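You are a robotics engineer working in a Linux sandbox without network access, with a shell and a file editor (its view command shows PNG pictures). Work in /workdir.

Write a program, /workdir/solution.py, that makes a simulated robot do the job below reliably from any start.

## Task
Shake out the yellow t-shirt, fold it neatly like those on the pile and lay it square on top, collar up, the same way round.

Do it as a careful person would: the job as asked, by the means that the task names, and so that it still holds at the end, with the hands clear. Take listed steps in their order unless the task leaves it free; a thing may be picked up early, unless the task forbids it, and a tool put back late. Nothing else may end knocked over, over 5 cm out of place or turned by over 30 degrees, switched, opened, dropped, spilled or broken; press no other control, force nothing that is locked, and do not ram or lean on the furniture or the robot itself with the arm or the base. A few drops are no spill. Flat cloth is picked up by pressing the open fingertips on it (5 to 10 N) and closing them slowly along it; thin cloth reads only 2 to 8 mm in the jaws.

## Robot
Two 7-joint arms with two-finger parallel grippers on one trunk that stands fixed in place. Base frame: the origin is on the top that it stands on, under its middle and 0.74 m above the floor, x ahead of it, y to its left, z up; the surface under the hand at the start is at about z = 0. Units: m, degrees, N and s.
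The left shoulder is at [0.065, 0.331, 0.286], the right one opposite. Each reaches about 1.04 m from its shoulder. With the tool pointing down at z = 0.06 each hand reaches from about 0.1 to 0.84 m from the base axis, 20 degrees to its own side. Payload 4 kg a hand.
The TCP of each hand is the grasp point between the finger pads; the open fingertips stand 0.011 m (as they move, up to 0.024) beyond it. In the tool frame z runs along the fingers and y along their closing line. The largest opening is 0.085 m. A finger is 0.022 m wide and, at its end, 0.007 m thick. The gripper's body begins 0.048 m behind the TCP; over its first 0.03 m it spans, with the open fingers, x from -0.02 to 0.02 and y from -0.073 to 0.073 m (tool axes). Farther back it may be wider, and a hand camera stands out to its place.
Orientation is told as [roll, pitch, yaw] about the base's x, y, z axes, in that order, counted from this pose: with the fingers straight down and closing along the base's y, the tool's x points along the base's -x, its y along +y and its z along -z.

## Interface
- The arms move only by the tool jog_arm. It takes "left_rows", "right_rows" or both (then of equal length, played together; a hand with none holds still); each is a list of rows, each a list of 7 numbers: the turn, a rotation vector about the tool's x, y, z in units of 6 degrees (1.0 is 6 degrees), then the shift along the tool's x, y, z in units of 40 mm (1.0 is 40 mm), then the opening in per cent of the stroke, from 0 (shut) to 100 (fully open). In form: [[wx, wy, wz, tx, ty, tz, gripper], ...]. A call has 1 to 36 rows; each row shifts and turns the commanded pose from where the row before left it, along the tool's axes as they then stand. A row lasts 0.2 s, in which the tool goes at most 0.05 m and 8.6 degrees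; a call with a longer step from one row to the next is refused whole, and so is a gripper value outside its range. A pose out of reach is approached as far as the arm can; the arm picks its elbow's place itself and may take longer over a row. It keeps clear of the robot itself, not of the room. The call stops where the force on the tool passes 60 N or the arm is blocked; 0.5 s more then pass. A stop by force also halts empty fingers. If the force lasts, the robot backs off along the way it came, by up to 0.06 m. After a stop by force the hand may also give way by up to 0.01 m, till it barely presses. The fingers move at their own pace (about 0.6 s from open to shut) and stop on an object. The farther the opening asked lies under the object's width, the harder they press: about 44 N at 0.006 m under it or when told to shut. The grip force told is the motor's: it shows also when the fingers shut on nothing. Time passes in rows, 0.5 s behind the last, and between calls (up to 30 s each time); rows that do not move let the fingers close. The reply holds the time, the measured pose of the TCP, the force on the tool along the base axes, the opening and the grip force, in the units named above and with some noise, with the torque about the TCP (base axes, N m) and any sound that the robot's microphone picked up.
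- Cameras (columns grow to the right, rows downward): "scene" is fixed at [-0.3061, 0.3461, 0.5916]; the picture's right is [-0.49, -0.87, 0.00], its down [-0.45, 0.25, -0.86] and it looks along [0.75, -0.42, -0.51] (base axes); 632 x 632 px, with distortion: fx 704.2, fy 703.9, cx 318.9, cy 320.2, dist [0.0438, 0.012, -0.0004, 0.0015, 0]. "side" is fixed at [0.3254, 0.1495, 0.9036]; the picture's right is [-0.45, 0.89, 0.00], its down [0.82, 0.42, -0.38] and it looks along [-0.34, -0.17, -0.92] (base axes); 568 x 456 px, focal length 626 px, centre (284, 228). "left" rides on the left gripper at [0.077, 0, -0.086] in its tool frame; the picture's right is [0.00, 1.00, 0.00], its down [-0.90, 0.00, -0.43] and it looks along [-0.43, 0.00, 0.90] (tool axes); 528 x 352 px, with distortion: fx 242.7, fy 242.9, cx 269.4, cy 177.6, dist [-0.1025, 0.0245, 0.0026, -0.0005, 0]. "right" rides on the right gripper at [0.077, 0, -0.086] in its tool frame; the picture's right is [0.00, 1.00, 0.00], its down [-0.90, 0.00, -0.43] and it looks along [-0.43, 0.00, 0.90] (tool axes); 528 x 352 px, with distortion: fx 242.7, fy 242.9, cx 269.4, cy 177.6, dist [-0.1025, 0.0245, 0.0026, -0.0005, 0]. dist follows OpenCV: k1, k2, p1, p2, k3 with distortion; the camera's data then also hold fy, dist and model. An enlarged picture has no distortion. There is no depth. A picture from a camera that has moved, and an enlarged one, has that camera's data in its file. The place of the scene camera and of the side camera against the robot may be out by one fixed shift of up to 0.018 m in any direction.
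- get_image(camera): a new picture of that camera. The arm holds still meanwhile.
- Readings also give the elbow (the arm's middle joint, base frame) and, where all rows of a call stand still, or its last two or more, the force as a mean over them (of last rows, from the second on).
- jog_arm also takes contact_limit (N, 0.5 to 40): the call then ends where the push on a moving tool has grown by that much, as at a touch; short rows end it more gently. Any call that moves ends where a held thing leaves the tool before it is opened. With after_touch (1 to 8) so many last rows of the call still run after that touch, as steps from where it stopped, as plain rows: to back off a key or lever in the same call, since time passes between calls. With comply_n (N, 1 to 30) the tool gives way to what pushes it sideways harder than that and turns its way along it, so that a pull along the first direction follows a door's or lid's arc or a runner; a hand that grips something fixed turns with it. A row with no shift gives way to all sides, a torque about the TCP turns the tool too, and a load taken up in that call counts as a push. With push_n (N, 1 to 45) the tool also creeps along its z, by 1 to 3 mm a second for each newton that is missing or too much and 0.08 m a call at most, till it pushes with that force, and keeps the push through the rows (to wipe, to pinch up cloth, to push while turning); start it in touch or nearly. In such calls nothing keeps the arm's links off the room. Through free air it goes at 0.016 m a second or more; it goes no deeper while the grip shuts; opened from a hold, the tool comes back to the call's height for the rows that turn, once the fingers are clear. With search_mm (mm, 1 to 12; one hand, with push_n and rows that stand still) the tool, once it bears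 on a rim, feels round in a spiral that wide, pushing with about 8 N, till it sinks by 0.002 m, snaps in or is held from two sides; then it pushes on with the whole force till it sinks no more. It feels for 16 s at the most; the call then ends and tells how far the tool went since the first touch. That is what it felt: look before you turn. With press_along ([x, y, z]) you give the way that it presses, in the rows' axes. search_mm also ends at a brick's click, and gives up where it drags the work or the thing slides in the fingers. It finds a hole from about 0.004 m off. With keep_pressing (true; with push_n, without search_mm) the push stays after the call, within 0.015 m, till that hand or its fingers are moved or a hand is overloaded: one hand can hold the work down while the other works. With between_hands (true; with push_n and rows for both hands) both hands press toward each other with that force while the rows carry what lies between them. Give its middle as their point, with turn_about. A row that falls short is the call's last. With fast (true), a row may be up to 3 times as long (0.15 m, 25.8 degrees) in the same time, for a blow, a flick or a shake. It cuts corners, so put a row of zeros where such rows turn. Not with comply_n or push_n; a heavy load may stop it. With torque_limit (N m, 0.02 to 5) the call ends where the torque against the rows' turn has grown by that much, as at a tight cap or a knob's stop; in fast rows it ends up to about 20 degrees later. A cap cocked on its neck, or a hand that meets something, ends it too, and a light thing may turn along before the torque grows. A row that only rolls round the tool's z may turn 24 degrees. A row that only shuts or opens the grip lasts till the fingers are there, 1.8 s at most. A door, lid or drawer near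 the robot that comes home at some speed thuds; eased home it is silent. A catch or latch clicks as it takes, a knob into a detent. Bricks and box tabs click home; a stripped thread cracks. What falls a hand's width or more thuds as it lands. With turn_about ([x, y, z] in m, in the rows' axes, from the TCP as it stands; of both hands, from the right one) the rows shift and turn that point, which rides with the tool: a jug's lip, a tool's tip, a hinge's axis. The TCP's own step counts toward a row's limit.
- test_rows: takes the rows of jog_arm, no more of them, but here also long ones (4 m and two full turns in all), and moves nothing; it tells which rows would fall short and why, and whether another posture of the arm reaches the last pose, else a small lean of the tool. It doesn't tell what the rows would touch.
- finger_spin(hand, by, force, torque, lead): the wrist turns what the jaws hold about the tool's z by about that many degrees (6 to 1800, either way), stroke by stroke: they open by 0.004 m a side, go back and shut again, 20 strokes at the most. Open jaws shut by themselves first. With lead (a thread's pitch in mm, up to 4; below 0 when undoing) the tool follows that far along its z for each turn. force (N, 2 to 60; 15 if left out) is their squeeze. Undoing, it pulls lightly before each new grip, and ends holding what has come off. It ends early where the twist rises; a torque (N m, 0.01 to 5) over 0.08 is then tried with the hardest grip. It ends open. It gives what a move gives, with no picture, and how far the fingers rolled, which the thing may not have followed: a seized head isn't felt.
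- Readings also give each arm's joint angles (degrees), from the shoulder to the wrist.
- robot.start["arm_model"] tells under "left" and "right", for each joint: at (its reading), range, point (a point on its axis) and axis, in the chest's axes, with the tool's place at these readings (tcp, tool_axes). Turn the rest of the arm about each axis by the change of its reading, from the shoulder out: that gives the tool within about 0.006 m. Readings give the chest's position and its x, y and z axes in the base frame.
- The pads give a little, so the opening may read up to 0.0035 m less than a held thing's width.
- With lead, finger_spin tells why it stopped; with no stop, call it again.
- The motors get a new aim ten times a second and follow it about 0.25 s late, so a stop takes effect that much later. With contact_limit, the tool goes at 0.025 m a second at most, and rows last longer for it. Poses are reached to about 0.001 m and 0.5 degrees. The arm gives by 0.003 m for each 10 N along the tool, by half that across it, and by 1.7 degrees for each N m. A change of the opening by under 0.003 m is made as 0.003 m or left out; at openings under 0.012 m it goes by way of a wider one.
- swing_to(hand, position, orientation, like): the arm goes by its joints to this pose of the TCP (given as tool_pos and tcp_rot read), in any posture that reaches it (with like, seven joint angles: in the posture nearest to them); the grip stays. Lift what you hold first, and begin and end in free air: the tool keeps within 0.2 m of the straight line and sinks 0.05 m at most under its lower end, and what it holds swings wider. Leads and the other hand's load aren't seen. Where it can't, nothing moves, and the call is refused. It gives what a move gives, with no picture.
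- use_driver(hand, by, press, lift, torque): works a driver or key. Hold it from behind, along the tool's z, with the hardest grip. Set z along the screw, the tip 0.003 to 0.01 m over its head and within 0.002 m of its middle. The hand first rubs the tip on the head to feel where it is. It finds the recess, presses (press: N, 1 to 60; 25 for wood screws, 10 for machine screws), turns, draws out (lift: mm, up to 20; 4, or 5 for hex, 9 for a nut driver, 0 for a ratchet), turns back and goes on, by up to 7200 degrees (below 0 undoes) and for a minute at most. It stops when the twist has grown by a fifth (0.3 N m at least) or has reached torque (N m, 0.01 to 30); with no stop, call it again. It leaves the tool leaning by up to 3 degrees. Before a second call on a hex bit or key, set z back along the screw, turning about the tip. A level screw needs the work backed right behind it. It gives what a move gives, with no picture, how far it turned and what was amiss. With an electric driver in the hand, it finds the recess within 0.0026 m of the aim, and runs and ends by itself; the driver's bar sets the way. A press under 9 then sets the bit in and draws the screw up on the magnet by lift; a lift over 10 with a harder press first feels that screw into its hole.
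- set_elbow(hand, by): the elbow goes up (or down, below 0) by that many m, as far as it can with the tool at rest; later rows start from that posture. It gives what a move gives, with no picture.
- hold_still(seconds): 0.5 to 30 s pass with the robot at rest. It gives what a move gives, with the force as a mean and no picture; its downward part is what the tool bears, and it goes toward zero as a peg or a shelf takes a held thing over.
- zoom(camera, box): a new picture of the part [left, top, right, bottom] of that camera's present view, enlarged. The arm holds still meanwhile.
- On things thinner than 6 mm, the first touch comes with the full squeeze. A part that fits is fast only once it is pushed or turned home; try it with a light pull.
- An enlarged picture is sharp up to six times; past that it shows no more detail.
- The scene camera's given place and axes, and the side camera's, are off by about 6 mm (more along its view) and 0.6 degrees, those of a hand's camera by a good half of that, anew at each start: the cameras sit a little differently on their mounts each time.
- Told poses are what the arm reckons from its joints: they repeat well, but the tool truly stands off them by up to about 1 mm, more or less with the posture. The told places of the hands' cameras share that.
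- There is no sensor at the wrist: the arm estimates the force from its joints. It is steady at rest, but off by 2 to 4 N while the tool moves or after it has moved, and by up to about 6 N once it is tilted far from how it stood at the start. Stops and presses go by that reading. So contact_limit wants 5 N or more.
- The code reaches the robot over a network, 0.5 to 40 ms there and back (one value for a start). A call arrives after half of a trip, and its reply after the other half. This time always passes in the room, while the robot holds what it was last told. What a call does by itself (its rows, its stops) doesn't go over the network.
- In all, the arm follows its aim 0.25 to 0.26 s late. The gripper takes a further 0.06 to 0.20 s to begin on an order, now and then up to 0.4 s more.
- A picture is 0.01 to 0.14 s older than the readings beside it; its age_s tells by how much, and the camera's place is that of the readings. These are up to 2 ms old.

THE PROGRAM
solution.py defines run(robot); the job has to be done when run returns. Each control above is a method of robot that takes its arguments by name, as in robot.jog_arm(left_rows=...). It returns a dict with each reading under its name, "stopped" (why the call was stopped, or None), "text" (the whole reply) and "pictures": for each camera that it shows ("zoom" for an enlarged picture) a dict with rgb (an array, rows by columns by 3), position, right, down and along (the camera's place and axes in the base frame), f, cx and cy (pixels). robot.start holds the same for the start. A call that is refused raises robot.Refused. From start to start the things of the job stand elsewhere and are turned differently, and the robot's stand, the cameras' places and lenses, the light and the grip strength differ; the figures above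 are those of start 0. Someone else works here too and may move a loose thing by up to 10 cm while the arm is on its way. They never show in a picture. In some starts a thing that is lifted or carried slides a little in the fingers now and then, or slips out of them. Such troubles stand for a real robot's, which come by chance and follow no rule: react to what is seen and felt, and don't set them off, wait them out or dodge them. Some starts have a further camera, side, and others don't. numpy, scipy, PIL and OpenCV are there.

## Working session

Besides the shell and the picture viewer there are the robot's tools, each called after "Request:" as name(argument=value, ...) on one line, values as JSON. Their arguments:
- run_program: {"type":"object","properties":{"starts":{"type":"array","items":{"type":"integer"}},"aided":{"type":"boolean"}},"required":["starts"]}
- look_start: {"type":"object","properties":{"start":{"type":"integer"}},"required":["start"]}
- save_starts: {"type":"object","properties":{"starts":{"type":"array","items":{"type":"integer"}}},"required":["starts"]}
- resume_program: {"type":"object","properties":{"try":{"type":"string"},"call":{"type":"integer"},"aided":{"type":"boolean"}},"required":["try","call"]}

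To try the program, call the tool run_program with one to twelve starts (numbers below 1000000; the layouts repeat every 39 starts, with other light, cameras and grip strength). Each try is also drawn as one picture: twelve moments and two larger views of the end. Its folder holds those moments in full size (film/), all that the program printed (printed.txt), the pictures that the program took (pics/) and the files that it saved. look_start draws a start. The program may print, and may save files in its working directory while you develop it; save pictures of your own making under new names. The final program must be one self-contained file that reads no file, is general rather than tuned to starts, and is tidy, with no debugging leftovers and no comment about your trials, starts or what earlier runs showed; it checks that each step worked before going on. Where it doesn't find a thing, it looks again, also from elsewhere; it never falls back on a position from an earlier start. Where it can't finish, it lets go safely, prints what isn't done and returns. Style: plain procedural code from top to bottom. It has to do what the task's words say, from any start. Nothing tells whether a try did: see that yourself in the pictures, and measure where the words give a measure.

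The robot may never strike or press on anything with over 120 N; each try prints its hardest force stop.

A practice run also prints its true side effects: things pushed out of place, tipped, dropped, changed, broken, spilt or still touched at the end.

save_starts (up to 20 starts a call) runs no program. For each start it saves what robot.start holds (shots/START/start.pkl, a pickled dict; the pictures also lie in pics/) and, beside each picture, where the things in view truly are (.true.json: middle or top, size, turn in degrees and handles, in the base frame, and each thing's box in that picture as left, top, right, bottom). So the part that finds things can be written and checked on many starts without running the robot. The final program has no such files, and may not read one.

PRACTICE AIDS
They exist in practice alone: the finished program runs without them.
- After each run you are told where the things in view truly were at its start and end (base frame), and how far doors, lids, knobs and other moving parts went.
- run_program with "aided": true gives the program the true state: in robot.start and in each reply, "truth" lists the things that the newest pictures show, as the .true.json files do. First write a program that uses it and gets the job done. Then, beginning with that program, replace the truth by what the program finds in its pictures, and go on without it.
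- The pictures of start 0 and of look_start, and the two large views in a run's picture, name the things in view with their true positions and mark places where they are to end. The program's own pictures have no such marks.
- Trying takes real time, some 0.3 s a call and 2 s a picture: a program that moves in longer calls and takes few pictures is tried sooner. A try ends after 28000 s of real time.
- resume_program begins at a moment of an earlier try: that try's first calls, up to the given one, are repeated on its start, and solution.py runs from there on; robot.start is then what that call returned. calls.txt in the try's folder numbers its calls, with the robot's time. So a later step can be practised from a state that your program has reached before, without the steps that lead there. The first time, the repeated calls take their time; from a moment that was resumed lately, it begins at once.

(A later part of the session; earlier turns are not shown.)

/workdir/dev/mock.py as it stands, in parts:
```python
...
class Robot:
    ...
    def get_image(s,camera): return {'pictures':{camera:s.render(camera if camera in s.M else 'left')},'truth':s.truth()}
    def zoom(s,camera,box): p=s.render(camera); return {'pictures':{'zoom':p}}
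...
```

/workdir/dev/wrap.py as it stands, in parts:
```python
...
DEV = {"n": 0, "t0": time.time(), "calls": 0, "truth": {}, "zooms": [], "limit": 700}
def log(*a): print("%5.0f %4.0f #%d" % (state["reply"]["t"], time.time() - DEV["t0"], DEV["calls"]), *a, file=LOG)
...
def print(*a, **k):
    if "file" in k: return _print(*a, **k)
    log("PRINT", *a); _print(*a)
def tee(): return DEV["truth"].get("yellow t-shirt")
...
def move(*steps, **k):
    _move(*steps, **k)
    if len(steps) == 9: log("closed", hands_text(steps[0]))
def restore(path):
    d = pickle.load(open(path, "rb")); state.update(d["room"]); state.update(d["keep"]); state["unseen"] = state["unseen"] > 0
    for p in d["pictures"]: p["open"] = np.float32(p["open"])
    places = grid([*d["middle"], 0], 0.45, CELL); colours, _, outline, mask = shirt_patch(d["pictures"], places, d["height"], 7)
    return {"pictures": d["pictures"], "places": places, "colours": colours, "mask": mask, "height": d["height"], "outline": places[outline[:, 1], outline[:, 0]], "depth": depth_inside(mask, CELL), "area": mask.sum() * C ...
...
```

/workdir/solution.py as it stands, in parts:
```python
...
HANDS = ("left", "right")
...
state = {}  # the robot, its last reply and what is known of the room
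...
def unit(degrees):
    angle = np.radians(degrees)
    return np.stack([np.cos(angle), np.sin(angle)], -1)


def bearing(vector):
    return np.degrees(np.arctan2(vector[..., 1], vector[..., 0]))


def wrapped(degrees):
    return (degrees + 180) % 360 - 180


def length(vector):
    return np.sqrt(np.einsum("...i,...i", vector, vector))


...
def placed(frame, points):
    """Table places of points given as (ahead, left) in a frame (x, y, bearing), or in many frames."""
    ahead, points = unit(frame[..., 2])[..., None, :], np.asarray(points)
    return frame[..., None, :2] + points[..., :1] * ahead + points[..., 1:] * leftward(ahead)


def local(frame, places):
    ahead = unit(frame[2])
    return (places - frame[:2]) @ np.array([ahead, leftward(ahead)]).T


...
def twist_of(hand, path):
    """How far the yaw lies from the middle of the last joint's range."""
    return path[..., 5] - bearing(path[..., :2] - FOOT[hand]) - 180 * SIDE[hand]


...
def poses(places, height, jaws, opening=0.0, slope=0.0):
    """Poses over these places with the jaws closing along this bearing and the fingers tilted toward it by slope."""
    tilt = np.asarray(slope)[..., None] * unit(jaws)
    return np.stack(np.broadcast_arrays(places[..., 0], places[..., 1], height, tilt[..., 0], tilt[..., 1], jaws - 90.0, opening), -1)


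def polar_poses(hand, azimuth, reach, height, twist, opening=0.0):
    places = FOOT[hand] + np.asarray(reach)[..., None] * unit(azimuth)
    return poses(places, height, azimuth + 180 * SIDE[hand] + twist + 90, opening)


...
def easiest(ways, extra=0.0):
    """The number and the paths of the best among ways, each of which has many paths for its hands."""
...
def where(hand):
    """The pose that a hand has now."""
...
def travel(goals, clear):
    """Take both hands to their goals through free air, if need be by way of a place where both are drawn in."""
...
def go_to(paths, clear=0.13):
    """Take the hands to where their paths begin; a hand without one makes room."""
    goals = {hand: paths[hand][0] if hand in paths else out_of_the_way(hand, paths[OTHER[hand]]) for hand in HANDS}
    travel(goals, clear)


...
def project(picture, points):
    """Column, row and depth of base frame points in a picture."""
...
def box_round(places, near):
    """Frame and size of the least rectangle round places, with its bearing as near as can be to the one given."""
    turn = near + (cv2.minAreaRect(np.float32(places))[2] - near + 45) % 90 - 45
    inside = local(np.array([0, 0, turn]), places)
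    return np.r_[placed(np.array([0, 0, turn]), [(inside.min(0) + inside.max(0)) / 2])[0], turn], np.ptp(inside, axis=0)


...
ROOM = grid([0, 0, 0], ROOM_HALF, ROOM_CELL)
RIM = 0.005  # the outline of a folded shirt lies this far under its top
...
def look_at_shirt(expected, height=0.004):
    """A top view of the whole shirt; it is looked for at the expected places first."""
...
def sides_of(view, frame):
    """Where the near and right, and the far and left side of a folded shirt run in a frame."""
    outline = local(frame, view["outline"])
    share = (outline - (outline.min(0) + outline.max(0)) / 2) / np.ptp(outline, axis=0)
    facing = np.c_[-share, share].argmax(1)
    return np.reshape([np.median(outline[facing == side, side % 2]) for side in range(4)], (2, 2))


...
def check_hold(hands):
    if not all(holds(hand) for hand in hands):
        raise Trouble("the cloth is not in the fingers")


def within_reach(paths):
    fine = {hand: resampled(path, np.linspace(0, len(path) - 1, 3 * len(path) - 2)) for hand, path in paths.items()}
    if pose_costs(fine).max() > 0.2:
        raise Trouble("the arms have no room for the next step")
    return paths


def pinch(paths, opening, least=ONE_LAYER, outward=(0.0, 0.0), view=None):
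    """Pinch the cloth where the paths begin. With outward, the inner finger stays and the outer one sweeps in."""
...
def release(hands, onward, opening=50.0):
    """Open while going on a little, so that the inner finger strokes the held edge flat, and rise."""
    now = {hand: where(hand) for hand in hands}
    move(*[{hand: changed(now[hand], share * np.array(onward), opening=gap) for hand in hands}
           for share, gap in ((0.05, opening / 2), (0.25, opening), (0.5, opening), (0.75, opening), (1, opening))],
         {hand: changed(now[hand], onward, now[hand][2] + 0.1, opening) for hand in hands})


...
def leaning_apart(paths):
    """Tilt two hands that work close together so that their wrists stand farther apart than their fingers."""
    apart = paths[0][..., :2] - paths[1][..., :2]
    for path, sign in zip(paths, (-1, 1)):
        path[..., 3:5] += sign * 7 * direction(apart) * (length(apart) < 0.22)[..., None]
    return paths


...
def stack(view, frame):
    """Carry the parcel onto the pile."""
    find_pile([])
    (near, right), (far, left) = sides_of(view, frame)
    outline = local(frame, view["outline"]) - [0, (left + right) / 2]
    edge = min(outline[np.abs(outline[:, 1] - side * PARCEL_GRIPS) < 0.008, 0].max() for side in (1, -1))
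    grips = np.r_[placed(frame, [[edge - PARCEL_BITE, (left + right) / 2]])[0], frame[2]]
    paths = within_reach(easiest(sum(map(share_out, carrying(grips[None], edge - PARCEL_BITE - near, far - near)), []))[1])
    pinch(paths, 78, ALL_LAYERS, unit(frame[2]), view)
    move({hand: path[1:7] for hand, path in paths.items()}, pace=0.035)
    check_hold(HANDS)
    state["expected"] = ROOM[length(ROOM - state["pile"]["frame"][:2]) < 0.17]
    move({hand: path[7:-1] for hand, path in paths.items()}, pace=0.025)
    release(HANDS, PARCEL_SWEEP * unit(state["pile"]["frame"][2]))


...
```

```bash
cd /workdir; cat > dev/b4.py <<'E'
VARS = eval(open("/workdir/dev/variants.txt").read())
N = int(open("/workdir/dev/counter.txt").read()); open("/workdir/dev/counter.txt", "w").write(str(N + 1))
V = dict(bite=0.035, slope=10.0, opening=70, drop=0.02, sweep=0.0, grips=0.08, spread=0.003, drag=0.02, short=0.0, tilt=0.0, pat=False, pkl="013_start4/view09.pkl"); V.update(VARS[N])
def shots(*cams):
    for c in cams: state["robot"].get_image(camera=c)
    log("SHOTS", cams)
def carrying(frames, hang, parcel):
    pile, arc = state["pile"], np.radians([90, 70, 50, 30, 0])
    top = pile["height"] + RIM
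    ahead = parcel / 2 - np.r_[-V["drag"], hang * np.cos(arc) - V["drag"] * np.sin(arc), hang + V["sweep"]] + V["short"]
    heights = np.r_[0, 0.08, hang, [top + hang + 0.04] * 4, top + np.maximum(hang * np.sin(arc), V["drop"]), top + V["drop"]]
    lift, lay = placed(frames, [[0, 0], [0.02, 0], [hang * 0.7, 0]]), placed(pile["frame"], np.c_[ahead, 0 * ahead])
    share, aloft = np.r_[0, 0, 0, 0.25, 0.5, 0.75, np.ones(7)], np.r_[0, 0.5, np.ones(11)]
    between = lift[:, -1:] + share[3:6, None] * (lay[0] - lift[:, -1:])
    middles, ways = np.concatenate([lift, between, np.broadcast_to(lay, (len(frames), 7, 2))], 1), []
    for more in (0, 360, -360):
        jaws = frames[:, 2:] + share * (wrapped(pile["frame"][2] - frames[:, 2:] - 180) + more)
        halves = (V["grips"] + V["spread"] * aloft[:, None]) * unit(jaws + 90)
        ways.append(leaning_apart([poses(middles + side * halves, heights, jaws, 0.0, V["slope"] * (1 - aloft) - V["tilt"] * np.r_[np.zeros(9), 0.3, 0.7, 1, 1]) for side in (1, -1)]))
    return ways
def stack(view, frame):
    (near, right), (far, left) = sides_of(view, frame)
    grips = np.r_[placed(frame, [[near + V["bite"], (left + right) / 2]])[0], frame[2]]
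    paths = within_reach(easiest(sum(map(share_out, carrying(grips[None], far - near - V["bite"], far - near)), []))[1])
    pinch(paths, V["opening"], 0.003, -unit(frame[2]))
    shots("left", "right")
    move({hand: path[1:5] for hand, path in paths.items()}, pace=0.035)
    shots("scene", "left"); log("TRUTH", tee())
    move({hand: path[5:7] for hand, path in paths.items()}, pace=0.035)
    check_hold(HANDS)
    state["expected"] = ROOM[length(ROOM - state["pile"]["frame"][:2]) < 0.17]
    move({hand: path[7:-1] for hand, path in paths.items()}, pace=0.025)
    shots("scene", "left", "right"); log("TRUTH", tee())
    release(HANDS, -(V["sweep"] + 0.002) * unit(state["pile"]["frame"][2]))
def report():
    view = look_at_shirt(state["expected"], state["pile"]["height"] + 0.02); shots("scene")
    t, r = tee(), DEV["truth"]["folded red t-shirt"]; P = np.r_[r["centre"][:2], r["yaw"] + 90]
    print(N, V, "\ncorners", local(P, np.array(t["corners"])[:, :2]).round(3).tolist(), "own", local(P, np.array(t["own_corners"])[:, :2]).round(3).tolist(),
          "neck", local(P, np.array(t["neck"][:2])).round(3), t["neck"][2], "top", t["top_z"], "open", t["lies_open"], "sides", sides_of(view, P).ravel().round(3))
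def dev_run(robot):
    state.update(robot=robot, reply=robot.start, dice=np.random.default_rng(0))
    view = restore("/workdir/runs/" + V["pkl"]); DEV["limit"] = 2000
    t = pickle.load(open("/workdir/runs/" + V["pkl"], "rb"))["truth"]["yellow t-shirt"]
    frame, size = box_round(view["outline"], bearing(np.subtract(t["neck"], t["centre"])))
    log("parcel", frame, size)
    stack(view, frame)
    report()
E
echo '[{}, dict(sweep=0.02, bite=0.03)]' > dev/variants.txt; echo 0 > dev/counter.txt
cat src/*.py dev/wrap.py dev/b4.py > solution.py; python3 -c "import ast;ast.parse(open('/workdir/solution.py').read())"; sed -n 112,116p runs/013_start4/calls.txt | cut -c1-150
```

```text
112 272.2 s jog_arm
113 272.2 s get_image
114 275.6 s jog_arm
115 275.6 s get_image
116 277.4 s jog_arm
```

Request:
resume_program(try="013_start4", call=113, aided=true)

```text
start 4: the program ran to its end; ended at 306 s after 20 calls; force stops 0; side effects: none; picture: runs/016_start4/film.png
truly, at the start (base frame, m): yellow t-shirt middle [0.378, 0.223, 0.03], its own corners (two of the hem, then the upper outer ends) [[0.312, 0.269, 0.002], [0.357, 0.2, 0.005], [0.337, 0.147, 0.001], [0.356, 0.326, 0.001]], the middle of its top edge [0.462, 0.166, 0.009], 17% lying open; folded red t-shirt middle [0.347, -0.27, 0.052], turned -90.0 degrees; folded cream t-shirt middle [0.358, -0.271, 0.031], turned -89.0 degrees; folded green t-shirt middle [0.35, -0.268, 0.01], turned -91.0 degrees
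truly, at the end (base frame, m): yellow t-shirt middle [0.356, -0.268, 0.073], its own corners (two of the hem, then the upper outer ends) [[0.451, -0.174, 0.066], [0.455, -0.361, 0.062], [0.415, -0.244, 0.078], [0.416, -0.239, 0.076]], the middle of its top edge [0.475, -0.262, 0.045], 30% lying open; folded red t-shirt middle [0.347, -0.27, 0.052], turned -90.0 degrees; folded cream t-shirt middle [0.358, -0.271, 0.031], turned -89.0 degrees
0 {'bite': 0.035, 'slope': 10.0, 'opening': 70, 'drop': 0.02, 'sweep': 0.0, 'grips': 0.08, 'spread': 0.003, 'drag': 0.02, 'short': 0.0, 'tilt': 0.0, 'pat': False, 'pkl': '013_start4/view09.pkl'} 
corners [[-0.096, -0.102], [0.126, -0.106], [0.123, 0.111], [-0.096, 0.104]] own [[0.104, 0.096], [0.108, -0.091], [0.068, 0.026], [0.069, 0.031]] neck [0.128 0.008] 0.045 top 0.099 open 0.3 sides [-0.099 -0.109  0.119  0.101]
```

```bash
cd /workdir; cat runs/016_start4/log.txt | cut -c1-420; ls runs/016_start4/pics | grep png; cat dev/sheet.py
```

```text
  272  726 #0 parcel [   0.299    0.034 -118.009] [0.235 0.213]
  272  726 #0 sides [-0.115 -0.103  0.109  0.105] size [0.224 0.208]
  272  727 #0 plan [0.02 0.   0.   0.   0.   0.   0.   0.   0.   0.   0.   0.   0.  ]
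  278  752 #2 closed l[  0.269   0.143   0.006 152.113] F[1.6, 2.7, 17.6] w7.7/23 e0.03 r[   0.41     0.071    0.008 -207.816] F[1.8, 3.2, 9.3] w7.7/25 e0.02
  278  752 #2 pinched l[  0.269   0.143   0.006 152.113] F[1.6, 2.7, 17.6] w7.7/23 e0.03 r[   0.41     0.071    0.008 -207.816] F[1.8, 3.2, 9.3] w7.7/25 e0.02
  278  755 #4 SHOTS ('left', 'right')
  285  800 #6 swing left
  287  811 #7 swing right
  287  813 #9 SHOTS ('scene', 'left')
  287  813 #9 TRUTH {'name': 'yellow t-shirt', 'centre': [0.372, -0.138, 0.191], 'corners': [[0.373, -0.253, 0.101], [0.438, -0.225, 0.259], [0.332, -0.041, 0.127], [0.276, -0.064, 0.097]], 'top_z': 0.312, 'own_corners': [[0.314, -0.064, 0.084], [0.409, -0.214, 0.078], [0.373, -0.117, 0.131], [0.364, -0.113, 0.13]], 'lies_open': 0.09, 'neck': [0.382, -0.131, 0.063]}
  292  854 #14 SHOTS ('scene', 'left', 'right')
  292  854 #14 TRUTH {'name': 'yellow t-shirt', 'centre': [0.356, -0.268, 0.074], 'corners': [[0.272, -0.383, 0.095], [0.473, -0.377, 0.059], [0.47, -0.159, 0.062], [0.26, -0.166, 0.083]], 'top_z': 0.104, 'own_corners': [[0.45, -0.174, 0.066], [0.455, -0.361, 0.063], [0.414, -0.244, 0.078], [0.416, -0.239, 0.076]], 'lies_open': 0.28, 'neck': [0.476, -0.262, 0.046]}
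  292  854 #14 release l[ 0.269 -0.191  0.083 90.   ] F[0.8, -1.3, 3.0] w6.4/19 e0.03 r[   0.269   -0.357    0.082 -270.031] F[0.4, 1.2, -0.1] w7.3/22 e0.01
  306  878 #18 swing right
  306  879 #19 VIEW 1 None 1 area 0.047 ([[0.451, -0.174], [0.455, -0.361], [0.415, -0.244], [0.416, -0.239]], [0.475, -0.262, 0.045], 0.3, 0.099)
  306  880 #20 SHOTS ('scene',)
  306  880 #20 sides [-0.099 -0.109  0.119  0.101] size [0.218 0.21 ]
  306  880 #20 PRINT 0 {'bite': 0.035, 'slope': 10.0, 'opening': 70, 'drop': 0.02, 'sweep': 0.0, 'grips': 0.08, 'spread': 0.003, 'drag': 0.02, 'short': 0.0, 'tilt': 0.0, 'pat': False, 'pkl': '013_start4/view09.pkl'} 
corners [[-0.096, -0.102], [0.126, -0.106], [0.123, 0.111], [-0.096, 0.104]] own [[0.104, 0.096], [0.108, -0.091], [0.068, 0.026], [0.069, 0.031]] neck [0.128 0.008] 0.045 top 0.099 open 0.3 sides [-0.099 -0.109  0.119  0.101]
  306  880 #20 TRUTH {'name': 'yellow t-shirt', 'centre': [0.356, -0.268, 0.073], 'corners': [[0.251, -0.372, 0.088], [0.473, -0.376, 0.058], [0.47, -0.159, 0.062], [0.251, -0.166, 0.08]], 'top_z': 0.099, 'own_corners': [[0.451, -0.174, 0.066], [0.455, -0.361, 0.062], [0.415, -0.244, 0.078], [0.416, -0.239, 0.076]], 'lies_open': 0.3, 'neck': [0.475, -0.262, 0.045]}
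  306  880 #20 END
143_left.png
147_left.png
148_right.png
152_scene.png
153_left.png
156_scene.png
157_left.png
158_right.png
163_left.png
164_scene.png
import sys,glob,cv2,numpy as np,os
# usage: sheet.py out cols height files...
out=sys.argv[1]; cols=int(sys.argv[2]); hgt=int(sys.argv[3]); ims=[]
for f in sys.argv[4:]:
    im=cv2.imread(f); k=hgt/im.shape[0]; im=cv2.resize(im,None,fx=k,fy=k,interpolation=cv2.INTER_AREA if k<1 else cv2.INTER_LINEAR)
    parts=f.split('/'); tag=(parts[1] if parts[0]=='runs' else '')+' '+os.path.basename(f)[:-4]
    cv2.putText(im,tag,(3,14),0,0.45,(255,255,255),1); ims.append(im[:hgt])
rows=[np.hstack(ims[i:i+cols]) for i in range(0,len(ims),cols)]
W=max(r.shape[1] for r in rows)
cv2.imwrite(out,np.vstack([np.pad(r,((0,0),(0,W-r.shape[1]),(0,0))) for r in rows]))
```

```bash
cd /workdir; P=runs/016_start4/pics; python3 dev/sheet.py v/a.png 3 420 $P/147_left.png $P/148_right.png $P/152_scene.png $P/153_left.png $P/157_left.png $P/156_scene.png $P/158_right.png $P/163_left.png $P/164_scene.png
```

```text
(no output)
```

View /workdir/v/a.png

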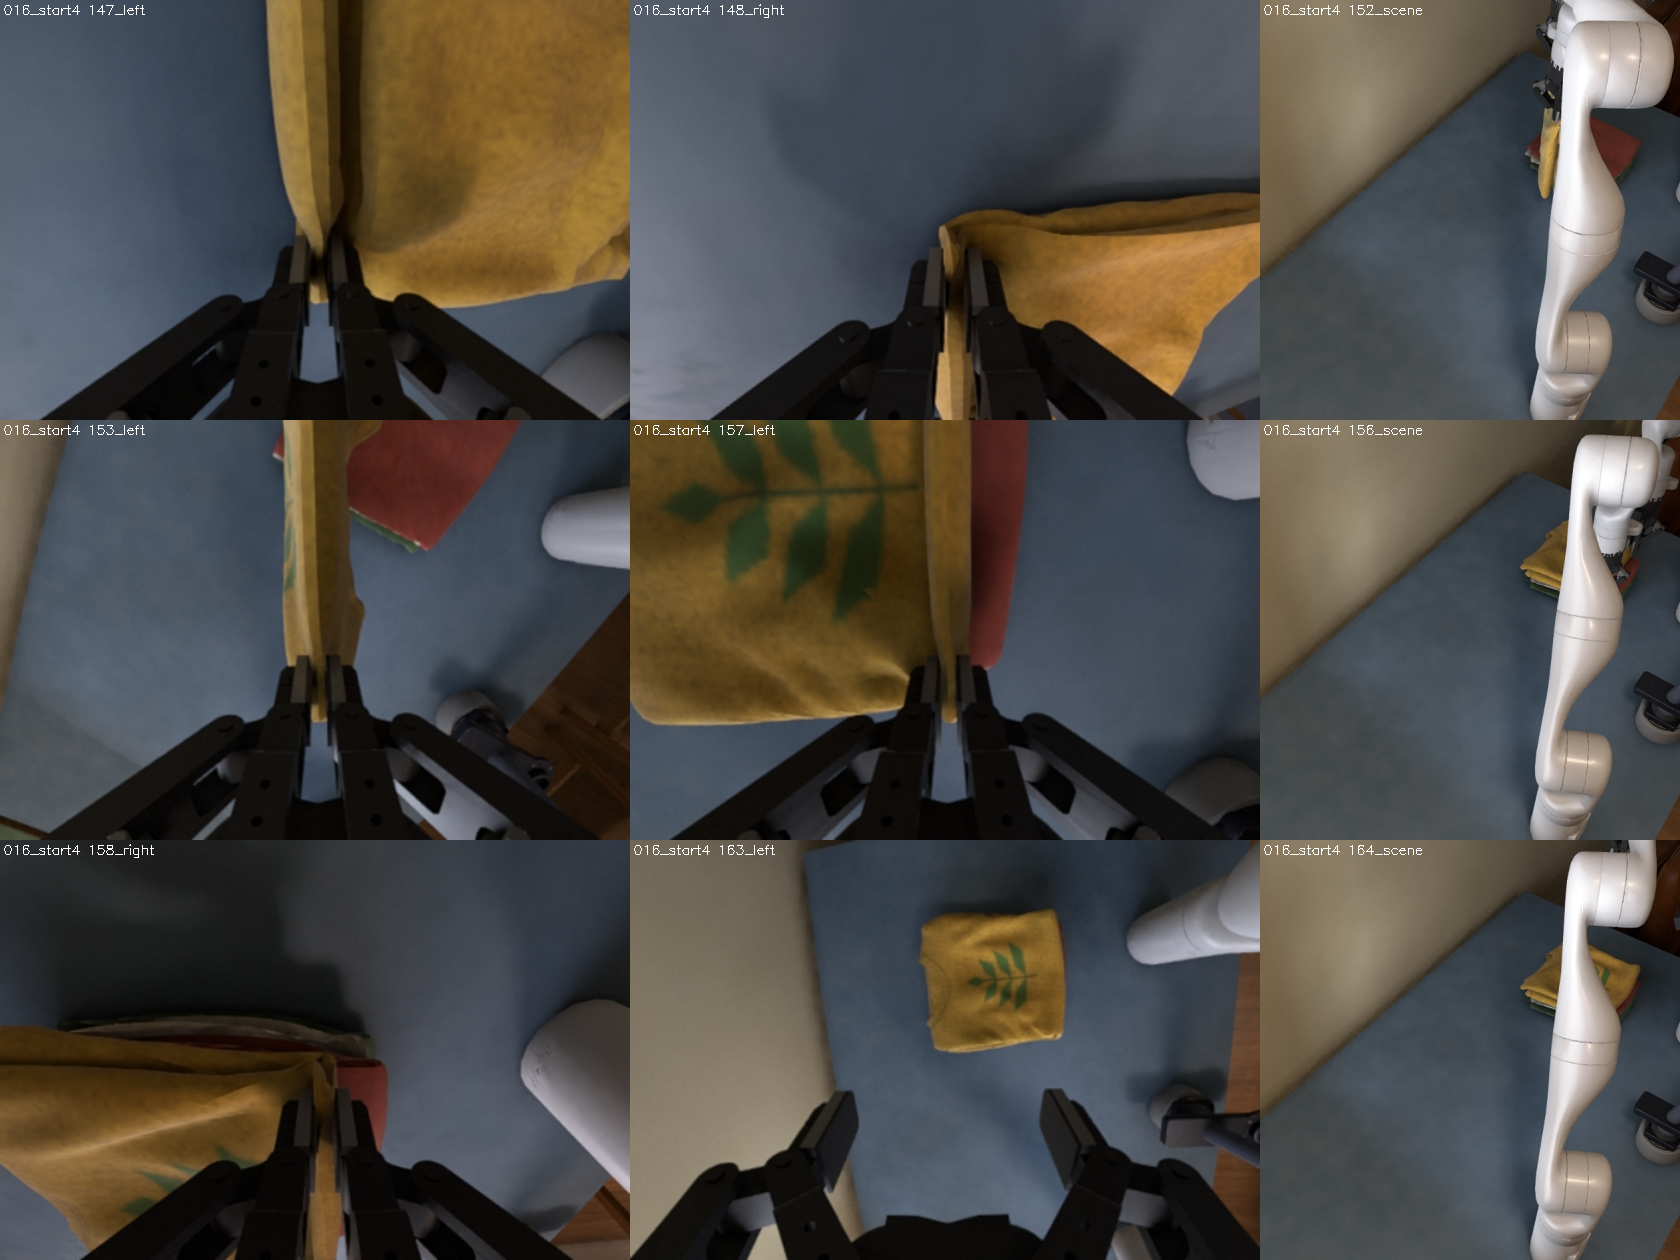

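```bash
cd /workdir; python3 - <<'E'
s=open('/workdir/dev/b4.py').read()
s=s.replace('''def dev_run(robot):''','''def close_ups():
    P = state["pile"]["frame"]; R = state["robot"]
    travel({"left": polar_poses("left", 40., 0.35, 0.4, 0., 100.), "right": polar_poses("right", -110., 0.35, 0.4, 0., 100.)}, 0.25)
    pic = R.get_image(camera="scene")["pictures"]["scene"]; c, r, _ = project(pic, np.r_[P[:2], 0.07])
    R.zoom(camera="scene", box=[max(0, int(c - 120)), max(0, int(r - 100)), min(pic["rgb"].shape[1], int(c + 120)), min(pic["rgb"].shape[0], int(r + 100))])
    for hand, at, z in (("left", [0.2, 0.22], 0.13), ("right", [0.1, -0.24], 0.13)):
        p = placed(P, [at])[0]; yaw = bearing(P[:2] - p)
        best = None
        for more in (-360, 0, 360):
            pose = np.r_[p, z, 0, 0, yaw + 180 + more, 100.]
            if abs(twist_of(hand, pose)) <= 180: best = pose
        best[3:5] = 40 * unit(yaw)
        try:
            go_to({hand: best[None]}, 0.25); R.get_image(camera=hand)
        except Trouble as e: log("no close up", e)
def dev_run(robot):''').replace("    report()\n","    report()\n    close_ups()\n")
open('/workdir/dev/b4.py','w').write(s)
E
echo '[{}, dict(short=-0.022, drag=0.0), dict(short=-0.02, drag=0.03, bite=0.03, slope=6, opening=60, drop=0.014, sweep=0.015)]' > dev/variants.txt
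cat src/*.py dev/wrap.py dev/b4.py > solution.py
```

```text
(no output)
```

Request:
resume_program(try="013_start4", call=113, aided=true)

```text
start 4: the program ran to its end; ended at 340 s after 37 calls; force stops 0; side effects: none; picture: runs/017_start4/film.png
truly, at the start (base frame, m): yellow t-shirt middle [0.378, 0.223, 0.03], its own corners (two of the hem, then the upper outer ends) [[0.312, 0.269, 0.002], [0.357, 0.2, 0.005], [0.337, 0.147, 0.001], [0.356, 0.326, 0.001]], the middle of its top edge [0.462, 0.166, 0.009], 17% lying open; folded red t-shirt middle [0.347, -0.27, 0.052], turned -90.0 degrees; folded cream t-shirt middle [0.358, -0.271, 0.031], turned -89.0 degrees; folded green t-shirt middle [0.35, -0.268, 0.01], turned -91.0 degrees
truly, at the end (base frame, m): yellow t-shirt middle [0.318, -0.268, 0.075], its own corners (two of the hem, then the upper outer ends) [[0.411, -0.167, 0.068], [0.407, -0.359, 0.074], [0.377, -0.247, 0.081], [0.382, -0.245, 0.079]], the middle of its top edge [0.425, -0.269, 0.067], 30% lying open; folded red t-shirt middle [0.347, -0.27, 0.052], turned -90.0 degrees; folded cream t-shirt middle [0.358, -0.271, 0.031], turned -89.0 degrees; folded green t-shirt middle [0.35, -0.268, 0.01], turned -91.0 degrees
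1 {'bite': 0.035, 'slope': 10.0, 'opening': 70, 'drop': 0.02, 'sweep': 0.0, 'grips': 0.08, 'spread': 0.003, 'drag': 0.0, 'short': -0.022, 'tilt': 0.0, 'pat': False, 'pkl': '013_start4/view09.pkl'} 
corners [[0.078, -0.112], [0.092, 0.108], [-0.126, 0.105], [-0.132, -0.095]] own [[0.064, 0.103], [0.06, -0.089], [0.03, 0.023], [0.035, 0.025]] neck [0.078 0.001] 0.067 top 0.106 open 0.3 sides [-0.133 -0.114  0.092  0.102]
```

Request:
resume_program(try="013_start4", call=113, aided=true)

```text
start 4: the program ran to its end; ended at 338 s after 37 calls; force stops 0; side effects: none; picture: runs/018_start4/film.png
truly, at the start (base frame, m): yellow t-shirt middle [0.378, 0.223, 0.03], its own corners (two of the hem, then the upper outer ends) [[0.312, 0.269, 0.002], [0.357, 0.2, 0.005], [0.337, 0.147, 0.001], [0.356, 0.326, 0.001]], the middle of its top edge [0.462, 0.166, 0.009], 17% lying open; folded red t-shirt middle [0.347, -0.27, 0.052], turned -90.0 degrees; folded cream t-shirt middle [0.358, -0.271, 0.031], turned -89.0 degrees; folded green t-shirt middle [0.35, -0.268, 0.01], turned -91.0 degrees
truly, at the end (base frame, m): yellow t-shirt middle [0.348, -0.267, 0.071], its own corners (two of the hem, then the upper outer ends) [[0.432, -0.158, 0.006], [0.434, -0.371, 0.071], [0.414, -0.263, 0.07], [0.43, -0.229, 0.083]], the middle of its top edge [0.471, -0.271, 0.056], 34% lying open; folded red t-shirt middle [0.347, -0.27, 0.052], turned -90.0 degrees; folded cream t-shirt middle [0.358, -0.271, 0.031], turned -89.0 degrees; folded green t-shirt middle [0.35, -0.268, 0.01], turned -91.0 degrees
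2 {'bite': 0.03, 'slope': 6, 'opening': 60, 'drop': 0.014, 'sweep': 0.015, 'grips': 0.08, 'spread': 0.003, 'drag': 0.03, 'short': -0.02, 'tilt': 0.0, 'pat': False, 'pkl': '013_start4/view09.pkl'} 
corners [[-0.115, -0.106], [0.107, -0.124], [0.106, 0.136], [-0.111, 0.106]] own [[0.085, 0.112], [0.087, -0.101], [0.067, 0.007], [0.083, 0.041]] neck [ 0.124 -0.001] 0.056 top 0.092 open 0.34 sides [-0.111 -0.12   0.121  0.11 ]
```

```bash
cd /workdir; for r in 017 018; do grep -E "closed|release|TRUTH|close up|CRASH" runs/${r}_start4/log.txt | cut -c1-420; ls runs/${r}_start4/pics | grep png | tr '\n' ' '; done; python3 dev/sheet.py v/a.png 4 380 $(ls runs/017_start4/pics/*.png | tail -5 | grep -v scene) $(ls runs/017_start4/pics/*left.png | tail -2 | head -1) $(ls runs/018_start4/pics/*.png | tail -5 | grep -v scene) $(ls runs/018_start4/pics/*left.png | tail -2 | head -1)
```

```text
  278   25 #2 closed l[  0.27    0.143   0.006 151.914] F[1.5, 1.8, 16.9] w7.9/22 e0.03 r[   0.41     0.072    0.008 -207.926] F[1.1, 3.4, 10.8] w7.7/27 e0.02
  286   82 #9 TRUTH {'name': 'yellow t-shirt', 'centre': [0.352, -0.139, 0.191], 'corners': [[0.351, -0.251, 0.101], [0.417, -0.226, 0.247], [0.312, -0.04, 0.114], [0.258, -0.062, 0.097]], 'top_z': 0.312, 'own_corners': [[0.296, -0.067, 0.084], [0.384, -0.213, 0.079], [0.35, -0.11, 0.137], [0.344, -0.114, 0.128]], 'lies_open': 0.09, 'neck': [0.364, -0.13, 0.062]}
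  291  124 #14 TRUTH {'name': 'yellow t-shirt', 'centre': [0.321, -0.269, 0.075], 'corners': [[0.425, -0.382, 0.06], [0.439, -0.162, 0.069], [0.238, -0.165, 0.083], [0.233, -0.372, 0.061]], 'top_z': 0.105, 'own_corners': [[0.411, -0.166, 0.068], [0.407, -0.359, 0.074], [0.377, -0.247, 0.081], [0.381, -0.245, 0.079]], 'lies_open': 0.27, 'neck': [0.425, -0.269, 0.067]}
  291  124 #14 release l[ 0.248 -0.189  0.082 89.812] F[0.1, -0.4, 2.0] w6.4/17 e0.03 r[   0.246   -0.356    0.083 -270.297] F[0.4, 2.5, 0.2] w6.8/25 e0.01
  340  176 #37 TRUTH {'name': 'yellow t-shirt', 'centre': [0.318, -0.268, 0.075], 'corners': [[0.425, -0.382, 0.06], [0.439, -0.162, 0.069], [0.221, -0.165, 0.082], [0.215, -0.365, 0.097]], 'top_z': 0.106, 'own_corners': [[0.411, -0.167, 0.068], [0.407, -0.359, 0.074], [0.377, -0.247, 0.081], [0.382, -0.245, 0.079]], 'lies_open': 0.3, 'neck': [0.425, -0.269, 0.067]}
144_left.png 147_left.png 148_right.png 152_scene.png 153_left.png 156_scene.png 157_left.png 158_right.png 163_left.png 164_scene.png 171_scene.png 172_zoom.png 179_left.png 183_right.png   278   20 #2 closed l[  0.271   0.147   0.006 151.897] F[0.5, 3.7, 18.8] w5.5/20 e0.02 r[   0.412    0.075    0.008 -207.773] F[2.2, 3.8, 9.1] w7.9/15 e0.02
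  286   84 #9 TRUTH {'name': 'yellow t-shirt', 'centre': [0.368, -0.134, 0.186], 'corners': [[0.376, -0.251, 0.09], [0.454, -0.221, 0.098], [0.356, -0.016, 0.078], [0.269, -0.06, 0.098]], 'top_z': 0.311, 'own_corners': [[0.282, -0.031, 0.089], [0.409, -0.222, 0.072], [0.366, -0.125, 0.121], [0.36, -0.102, 0.107]], 'lies_open': 0.11, 'neck': [0.381, -0.129, 0.059]}
  292  130 #14 TRUTH {'name': 'yellow t-shirt', 'centre': [0.347, -0.267, 0.071], 'corners': [[0.241, -0.375, 0.069], [0.453, -0.394, 0.067], [0.452, -0.134, 0.069], [0.239, -0.164, 0.074]], 'top_z': 0.093, 'own_corners': [[0.432, -0.157, 0.006], [0.433, -0.371, 0.073], [0.413, -0.263, 0.07], [0.428, -0.228, 0.083]], 'lies_open': 0.32, 'neck': [0.47, -0.271, 0.058]}
  292  130 #14 release l[ 0.244 -0.189  0.076 89.9  ] F[-0.7, -2.5, 1.1] w3.3/29 e0.03 r[   0.245   -0.357    0.077 -269.747] F[1.2, 2.7, 1.4] w4.8/29 e0.02
  338  190 #37 TRUTH {'name': 'yellow t-shirt', 'centre': [0.348, -0.267, 0.071], 'corners': [[0.232, -0.376, 0.074], [0.454, -0.394, 0.063], [0.453, -0.134, 0.065], [0.236, -0.164, 0.068]], 'top_z': 0.092, 'own_corners': [[0.432, -0.158, 0.006], [0.434, -0.371, 0.071], [0.414, -0.263, 0.07], [0.43, -0.229, 0.083]], 'lies_open': 0.34, 'neck': [0.471, -0.271, 0.056]}
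144_left.png 147_left.png 148_right.png 152_scene.png 153_left.png 156_scene.png 157_left.png 158_right.png 163_left.png 164_scene.png 170_scene.png 171_zoom.png 178_left.png 182_right.png 
```

View /workdir/v/a.png

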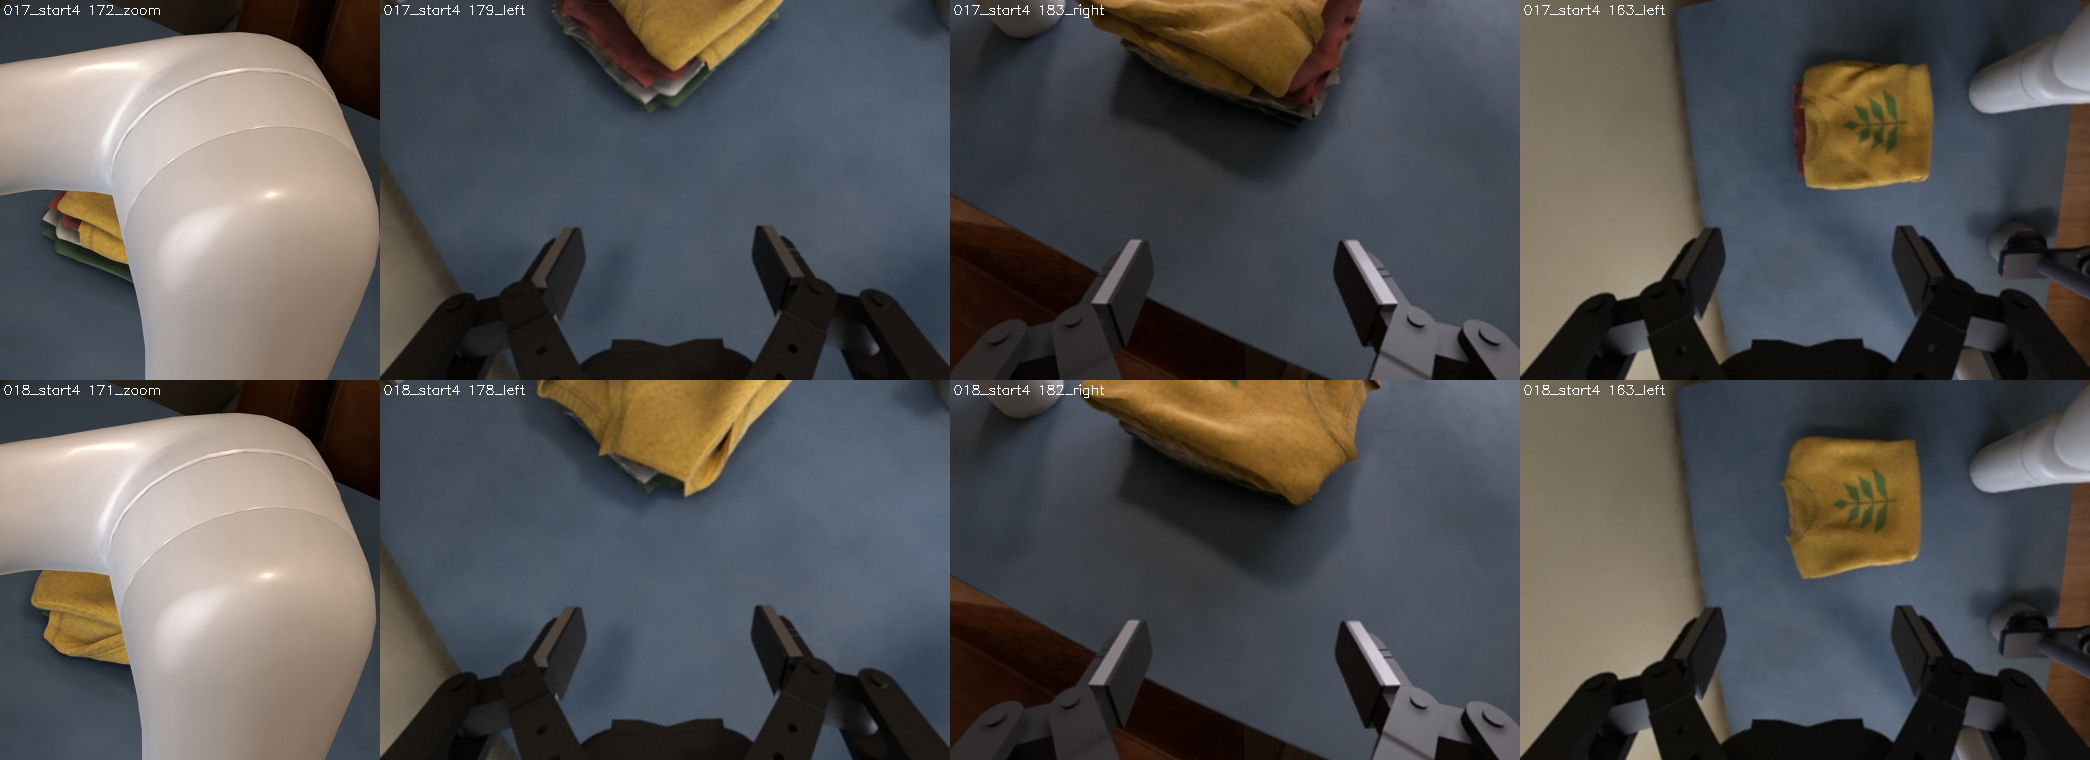

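```bash
cd /workdir; python3 - <<'E'
s=open('/workdir/dev/b4.py').read()
a=s.index("def carrying"); b=s.index("    share, aloft")
s=s[:a]+'''def carrying(frames, hang, parcel):
    pile, arc = state["pile"], np.radians([70, 50, 30, 0])
    top = pile["height"] + RIM; free = hang + 0.035; radius = free - V["over"]
    ahead = np.r_[0.12 + 0.05, 0.12 + 0.04, 0.12 - radius * np.cos(arc), parcel / 2 - hang + V["short"], parcel / 2 - hang + V["short"] - V["sweep"]]
    heights = np.r_[0, 0.08, hang, [top + free + 0.025] * 4, top + radius, top + np.maximum(radius * np.sin(arc), V["drop"] + 0.01), [top + V["drop"]] * 2]
    lift, lay = placed(frames, [[0, 0], [0.02, 0], [hang * 0.7, 0]]), placed(pile["frame"], np.c_[ahead, 0 * ahead])
'''+s[b:]
s=s.replace("np.ones(7)], np.r_[0, 0.5, np.ones(11)]","np.ones(8)], np.r_[0, 0.5, np.ones(12)]").replace("(len(frames), 7, 2)","(len(frames), 8, 2)").replace("np.zeros(9), 0.3","np.zeros(10), 0.3").replace("pat=False,","pat=False, over=0.05,")
s=s.replace('''    move({hand: path[1:5] for hand, path in paths.items()}, pace=0.035)
    shots("scene", "left"); log("TRUTH", tee())
    move({hand: path[5:7] for hand, path in paths.items()}, pace=0.035)
''','''    move({hand: path[1:7] for hand, path in paths.items()}, pace=0.035)
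    shots("left"); t = tee(); mid = (where("left") + where("right"))[:2] / 2; F = np.r_[mid, state["pile"]["frame"][2]]
    print("hanging own", np.c_[local(F, np.array(t["own_corners"])[:, :2]), np.array(t["own_corners"])[:, 2] - where("left")[2]].round(3).tolist(), "neck", local(F, np.array(t["neck"][:2])).round(3), round(t["neck"][2] - where("left")[2], 3), "top", round(t["top_z"] - where("left")[2], 3), [state["reply"][h + "_grip_width"] for h in HANDS])
''').replace('''    shots("left", "right")\n''','').replace('''    shots("scene", "left", "right"); log("TRUTH", tee())\n''','')
s=s.replace('''    pic = R.get_image(camera="scene")''','''    if 0: pic = R.get_image(camera="scene")''').replace("    R.zoom(","    if 0: R.zoom(").replace("40 * unit(yaw)","50 * unit(yaw)").replace('[0.2, 0.22], 0.13','[0.17, 0.17], 0.14').replace('[0.1, -0.24], 0.13','[0.1, -0.19], 0.14')
s=s.replace('''    travel({"left": polar''','''    if 0: travel({"left": polar''')
open('/workdir/dev/b4.py','w').write(s)
E
echo '[dict(bite=0.05, opening=85, short=-0.02), dict(bite=0.04, opening=75, slope=6, short=-0.018, over=0.06, grips=0.074)]' > dev/variants.txt; echo 0 > dev/counter.txt
cat src/*.py dev/wrap.py dev/b4.py > solution.py
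```

```text
(no output)
```

Request:
resume_program(try="013_start4", call=113, aided=true)

```text
start 4: the program ran to its end; ended at 326 s after 25 calls; force stops 0; side effects: none; picture: runs/019_start4/film.png
truly, at the start (base frame, m): yellow t-shirt middle [0.378, 0.223, 0.03], its own corners (two of the hem, then the upper outer ends) [[0.312, 0.269, 0.002], [0.357, 0.2, 0.005], [0.337, 0.147, 0.001], [0.356, 0.326, 0.001]], the middle of its top edge [0.462, 0.166, 0.009], 17% lying open; folded red t-shirt middle [0.347, -0.27, 0.052], turned -90.0 degrees; folded cream t-shirt middle [0.358, -0.271, 0.031], turned -89.0 degrees; folded green t-shirt middle [0.35, -0.268, 0.01], turned -91.0 degrees
truly, at the end (base frame, m): yellow t-shirt middle [0.332, -0.264, 0.074], its own corners (two of the hem, then the upper outer ends) [[0.438, -0.181, 0.071], [0.44, -0.324, 0.074], [0.377, -0.235, 0.079], [0.392, -0.245, 0.077]], the middle of its top edge [0.459, -0.26, 0.064], 30% lying open; folded red t-shirt middle [0.347, -0.27, 0.052], turned -90.0 degrees; folded cream t-shirt middle [0.358, -0.271, 0.031], turned -89.0 degrees; folded green t-shirt middle [0.35, -0.268, 0.01], turned -91.0 degrees
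hanging own [[-0.016, 0.078, -0.192], [-0.013, -0.051, -0.193], [0.009, 0.034, -0.123], [-0.0, 0.025, -0.138]] neck [0.007 0.011] -0.21 top 0.035 [0.0073, 0.0073]
0 {'bite': 0.05, 'slope': 10.0, 'opening': 85, 'drop': 0.02, 'sweep': 0.0, 'grips': 0.08, 'spread': 0.003, 'drag': 0.02, 'short': -0.02, 'tilt': 0.0, 'pat': False, 'over': 0.05, 'pkl': '013_start4/view09.pkl'} 
corners [[-0.121, -0.101], [0.104, -0.093], [0.1, 0.112], [-0.122, 0.1]] own [[0.091, 0.089], [0.093, -0.054], [0.03, 0.035], [0.045, 0.025]] neck [0.112 0.01 ] 0.064 top 0.1 open 0.3 sides [-0.12  -0.103  0.112  0.103]
```

Request:
resume_program(try="013_start4", call=113, aided=true)

```text
start 4: the program ran to its end; ended at 328 s after 25 calls; force stops 0; side effects: none; picture: runs/020_start4/film.png
truly, at the start (base frame, m): yellow t-shirt middle [0.378, 0.223, 0.03], its own corners (two of the hem, then the upper outer ends) [[0.312, 0.269, 0.002], [0.357, 0.2, 0.005], [0.337, 0.147, 0.001], [0.356, 0.326, 0.001]], the middle of its top edge [0.462, 0.166, 0.009], 17% lying open; folded red t-shirt middle [0.347, -0.27, 0.052], turned -90.0 degrees; folded cream t-shirt middle [0.358, -0.271, 0.031], turned -89.0 degrees; folded green t-shirt middle [0.35, -0.268, 0.01], turned -91.0 degrees
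truly, at the end (base frame, m): yellow t-shirt middle [0.338, -0.269, 0.073], its own corners (two of the hem, then the upper outer ends) [[0.439, -0.162, 0.069], [0.444, -0.337, 0.072], [0.384, -0.24, 0.079], [0.4, -0.249, 0.077]], the middle of its top edge [0.467, -0.276, 0.063], 31% lying open; folded red t-shirt middle [0.347, -0.27, 0.052], turned -90.0 degrees; folded cream t-shirt middle [0.358, -0.271, 0.031], turned -89.0 degrees; folded green t-shirt middle [0.35, -0.268, 0.01], turned -91.0 degrees
hanging own [[-0.012, 0.096, -0.199], [-0.003, -0.059, -0.203], [0.013, 0.031, -0.139], [0.005, 0.021, -0.154]] neck [0.014 0.001] -0.224 top 0.027 [0.0068, 0.0073]
1 {'bite': 0.04, 'slope': 6, 'opening': 75, 'drop': 0.02, 'sweep': 0.0, 'grips': 0.074, 'spread': 0.003, 'drag': 0.02, 'short': -0.018, 'tilt': 0.0, 'pat': False, 'over': 0.06, 'pkl': '013_start4/view09.pkl'} 
corners [[0.109, -0.109], [0.11, 0.105], [-0.117, 0.095], [-0.118, -0.103]] own [[0.092, 0.108], [0.097, -0.067], [0.037, 0.03], [0.053, 0.021]] neck [ 0.12  -0.006] 0.063 top 0.099 open 0.31 sides [-0.117 -0.112  0.119  0.108]
```

```bash
cd /workdir; for r in 019 020; do grep -E "closed|release|close up|CRASH" runs/${r}_start4/log.txt | cut -c1-420; done; python3 dev/sheet.py v/a.png 4 352 $(ls runs/019_start4/pics/*.png | grep -v scene | tail -4) $(ls runs/020_start4/pics/*.png | grep -v scene| tail -4)
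```

```text
  278   24 #2 closed l[  0.26    0.129   0.006 152.021] F[0.5, 3.7, 18.6] w7.9/26 e0.04 r[   0.404    0.057    0.007 -207.94 ] F[1.4, 3.3, 10.8] w7.7/29 e0.02
  293  145 #9 release l[ 0.266 -0.189  0.082 89.931] F[1.1, -1.9, 2.6] w7.7/25 e0.03 r[   0.264   -0.355    0.082 -270.177] F[2.3, 2.6, -1.0] w7.3/28 e0.01
  279   18 #2 closed l[  0.27    0.135   0.006 152.245] F[2.5, 4.4, 18.5] w7.9/24 e0.02 r[   0.402    0.069    0.008 -207.563] F[1.7, 4.2, 10.8] w8.4/30 e0.02
  294  107 #9 release l[ 0.257 -0.194  0.082 90.112] F[1.2, -0.5, -1.2] w6.8/21 e0.03 r[   0.257   -0.35     0.082 -270.172] F[0.9, 2.1, -1.1] w7.3/28 e0.01
```

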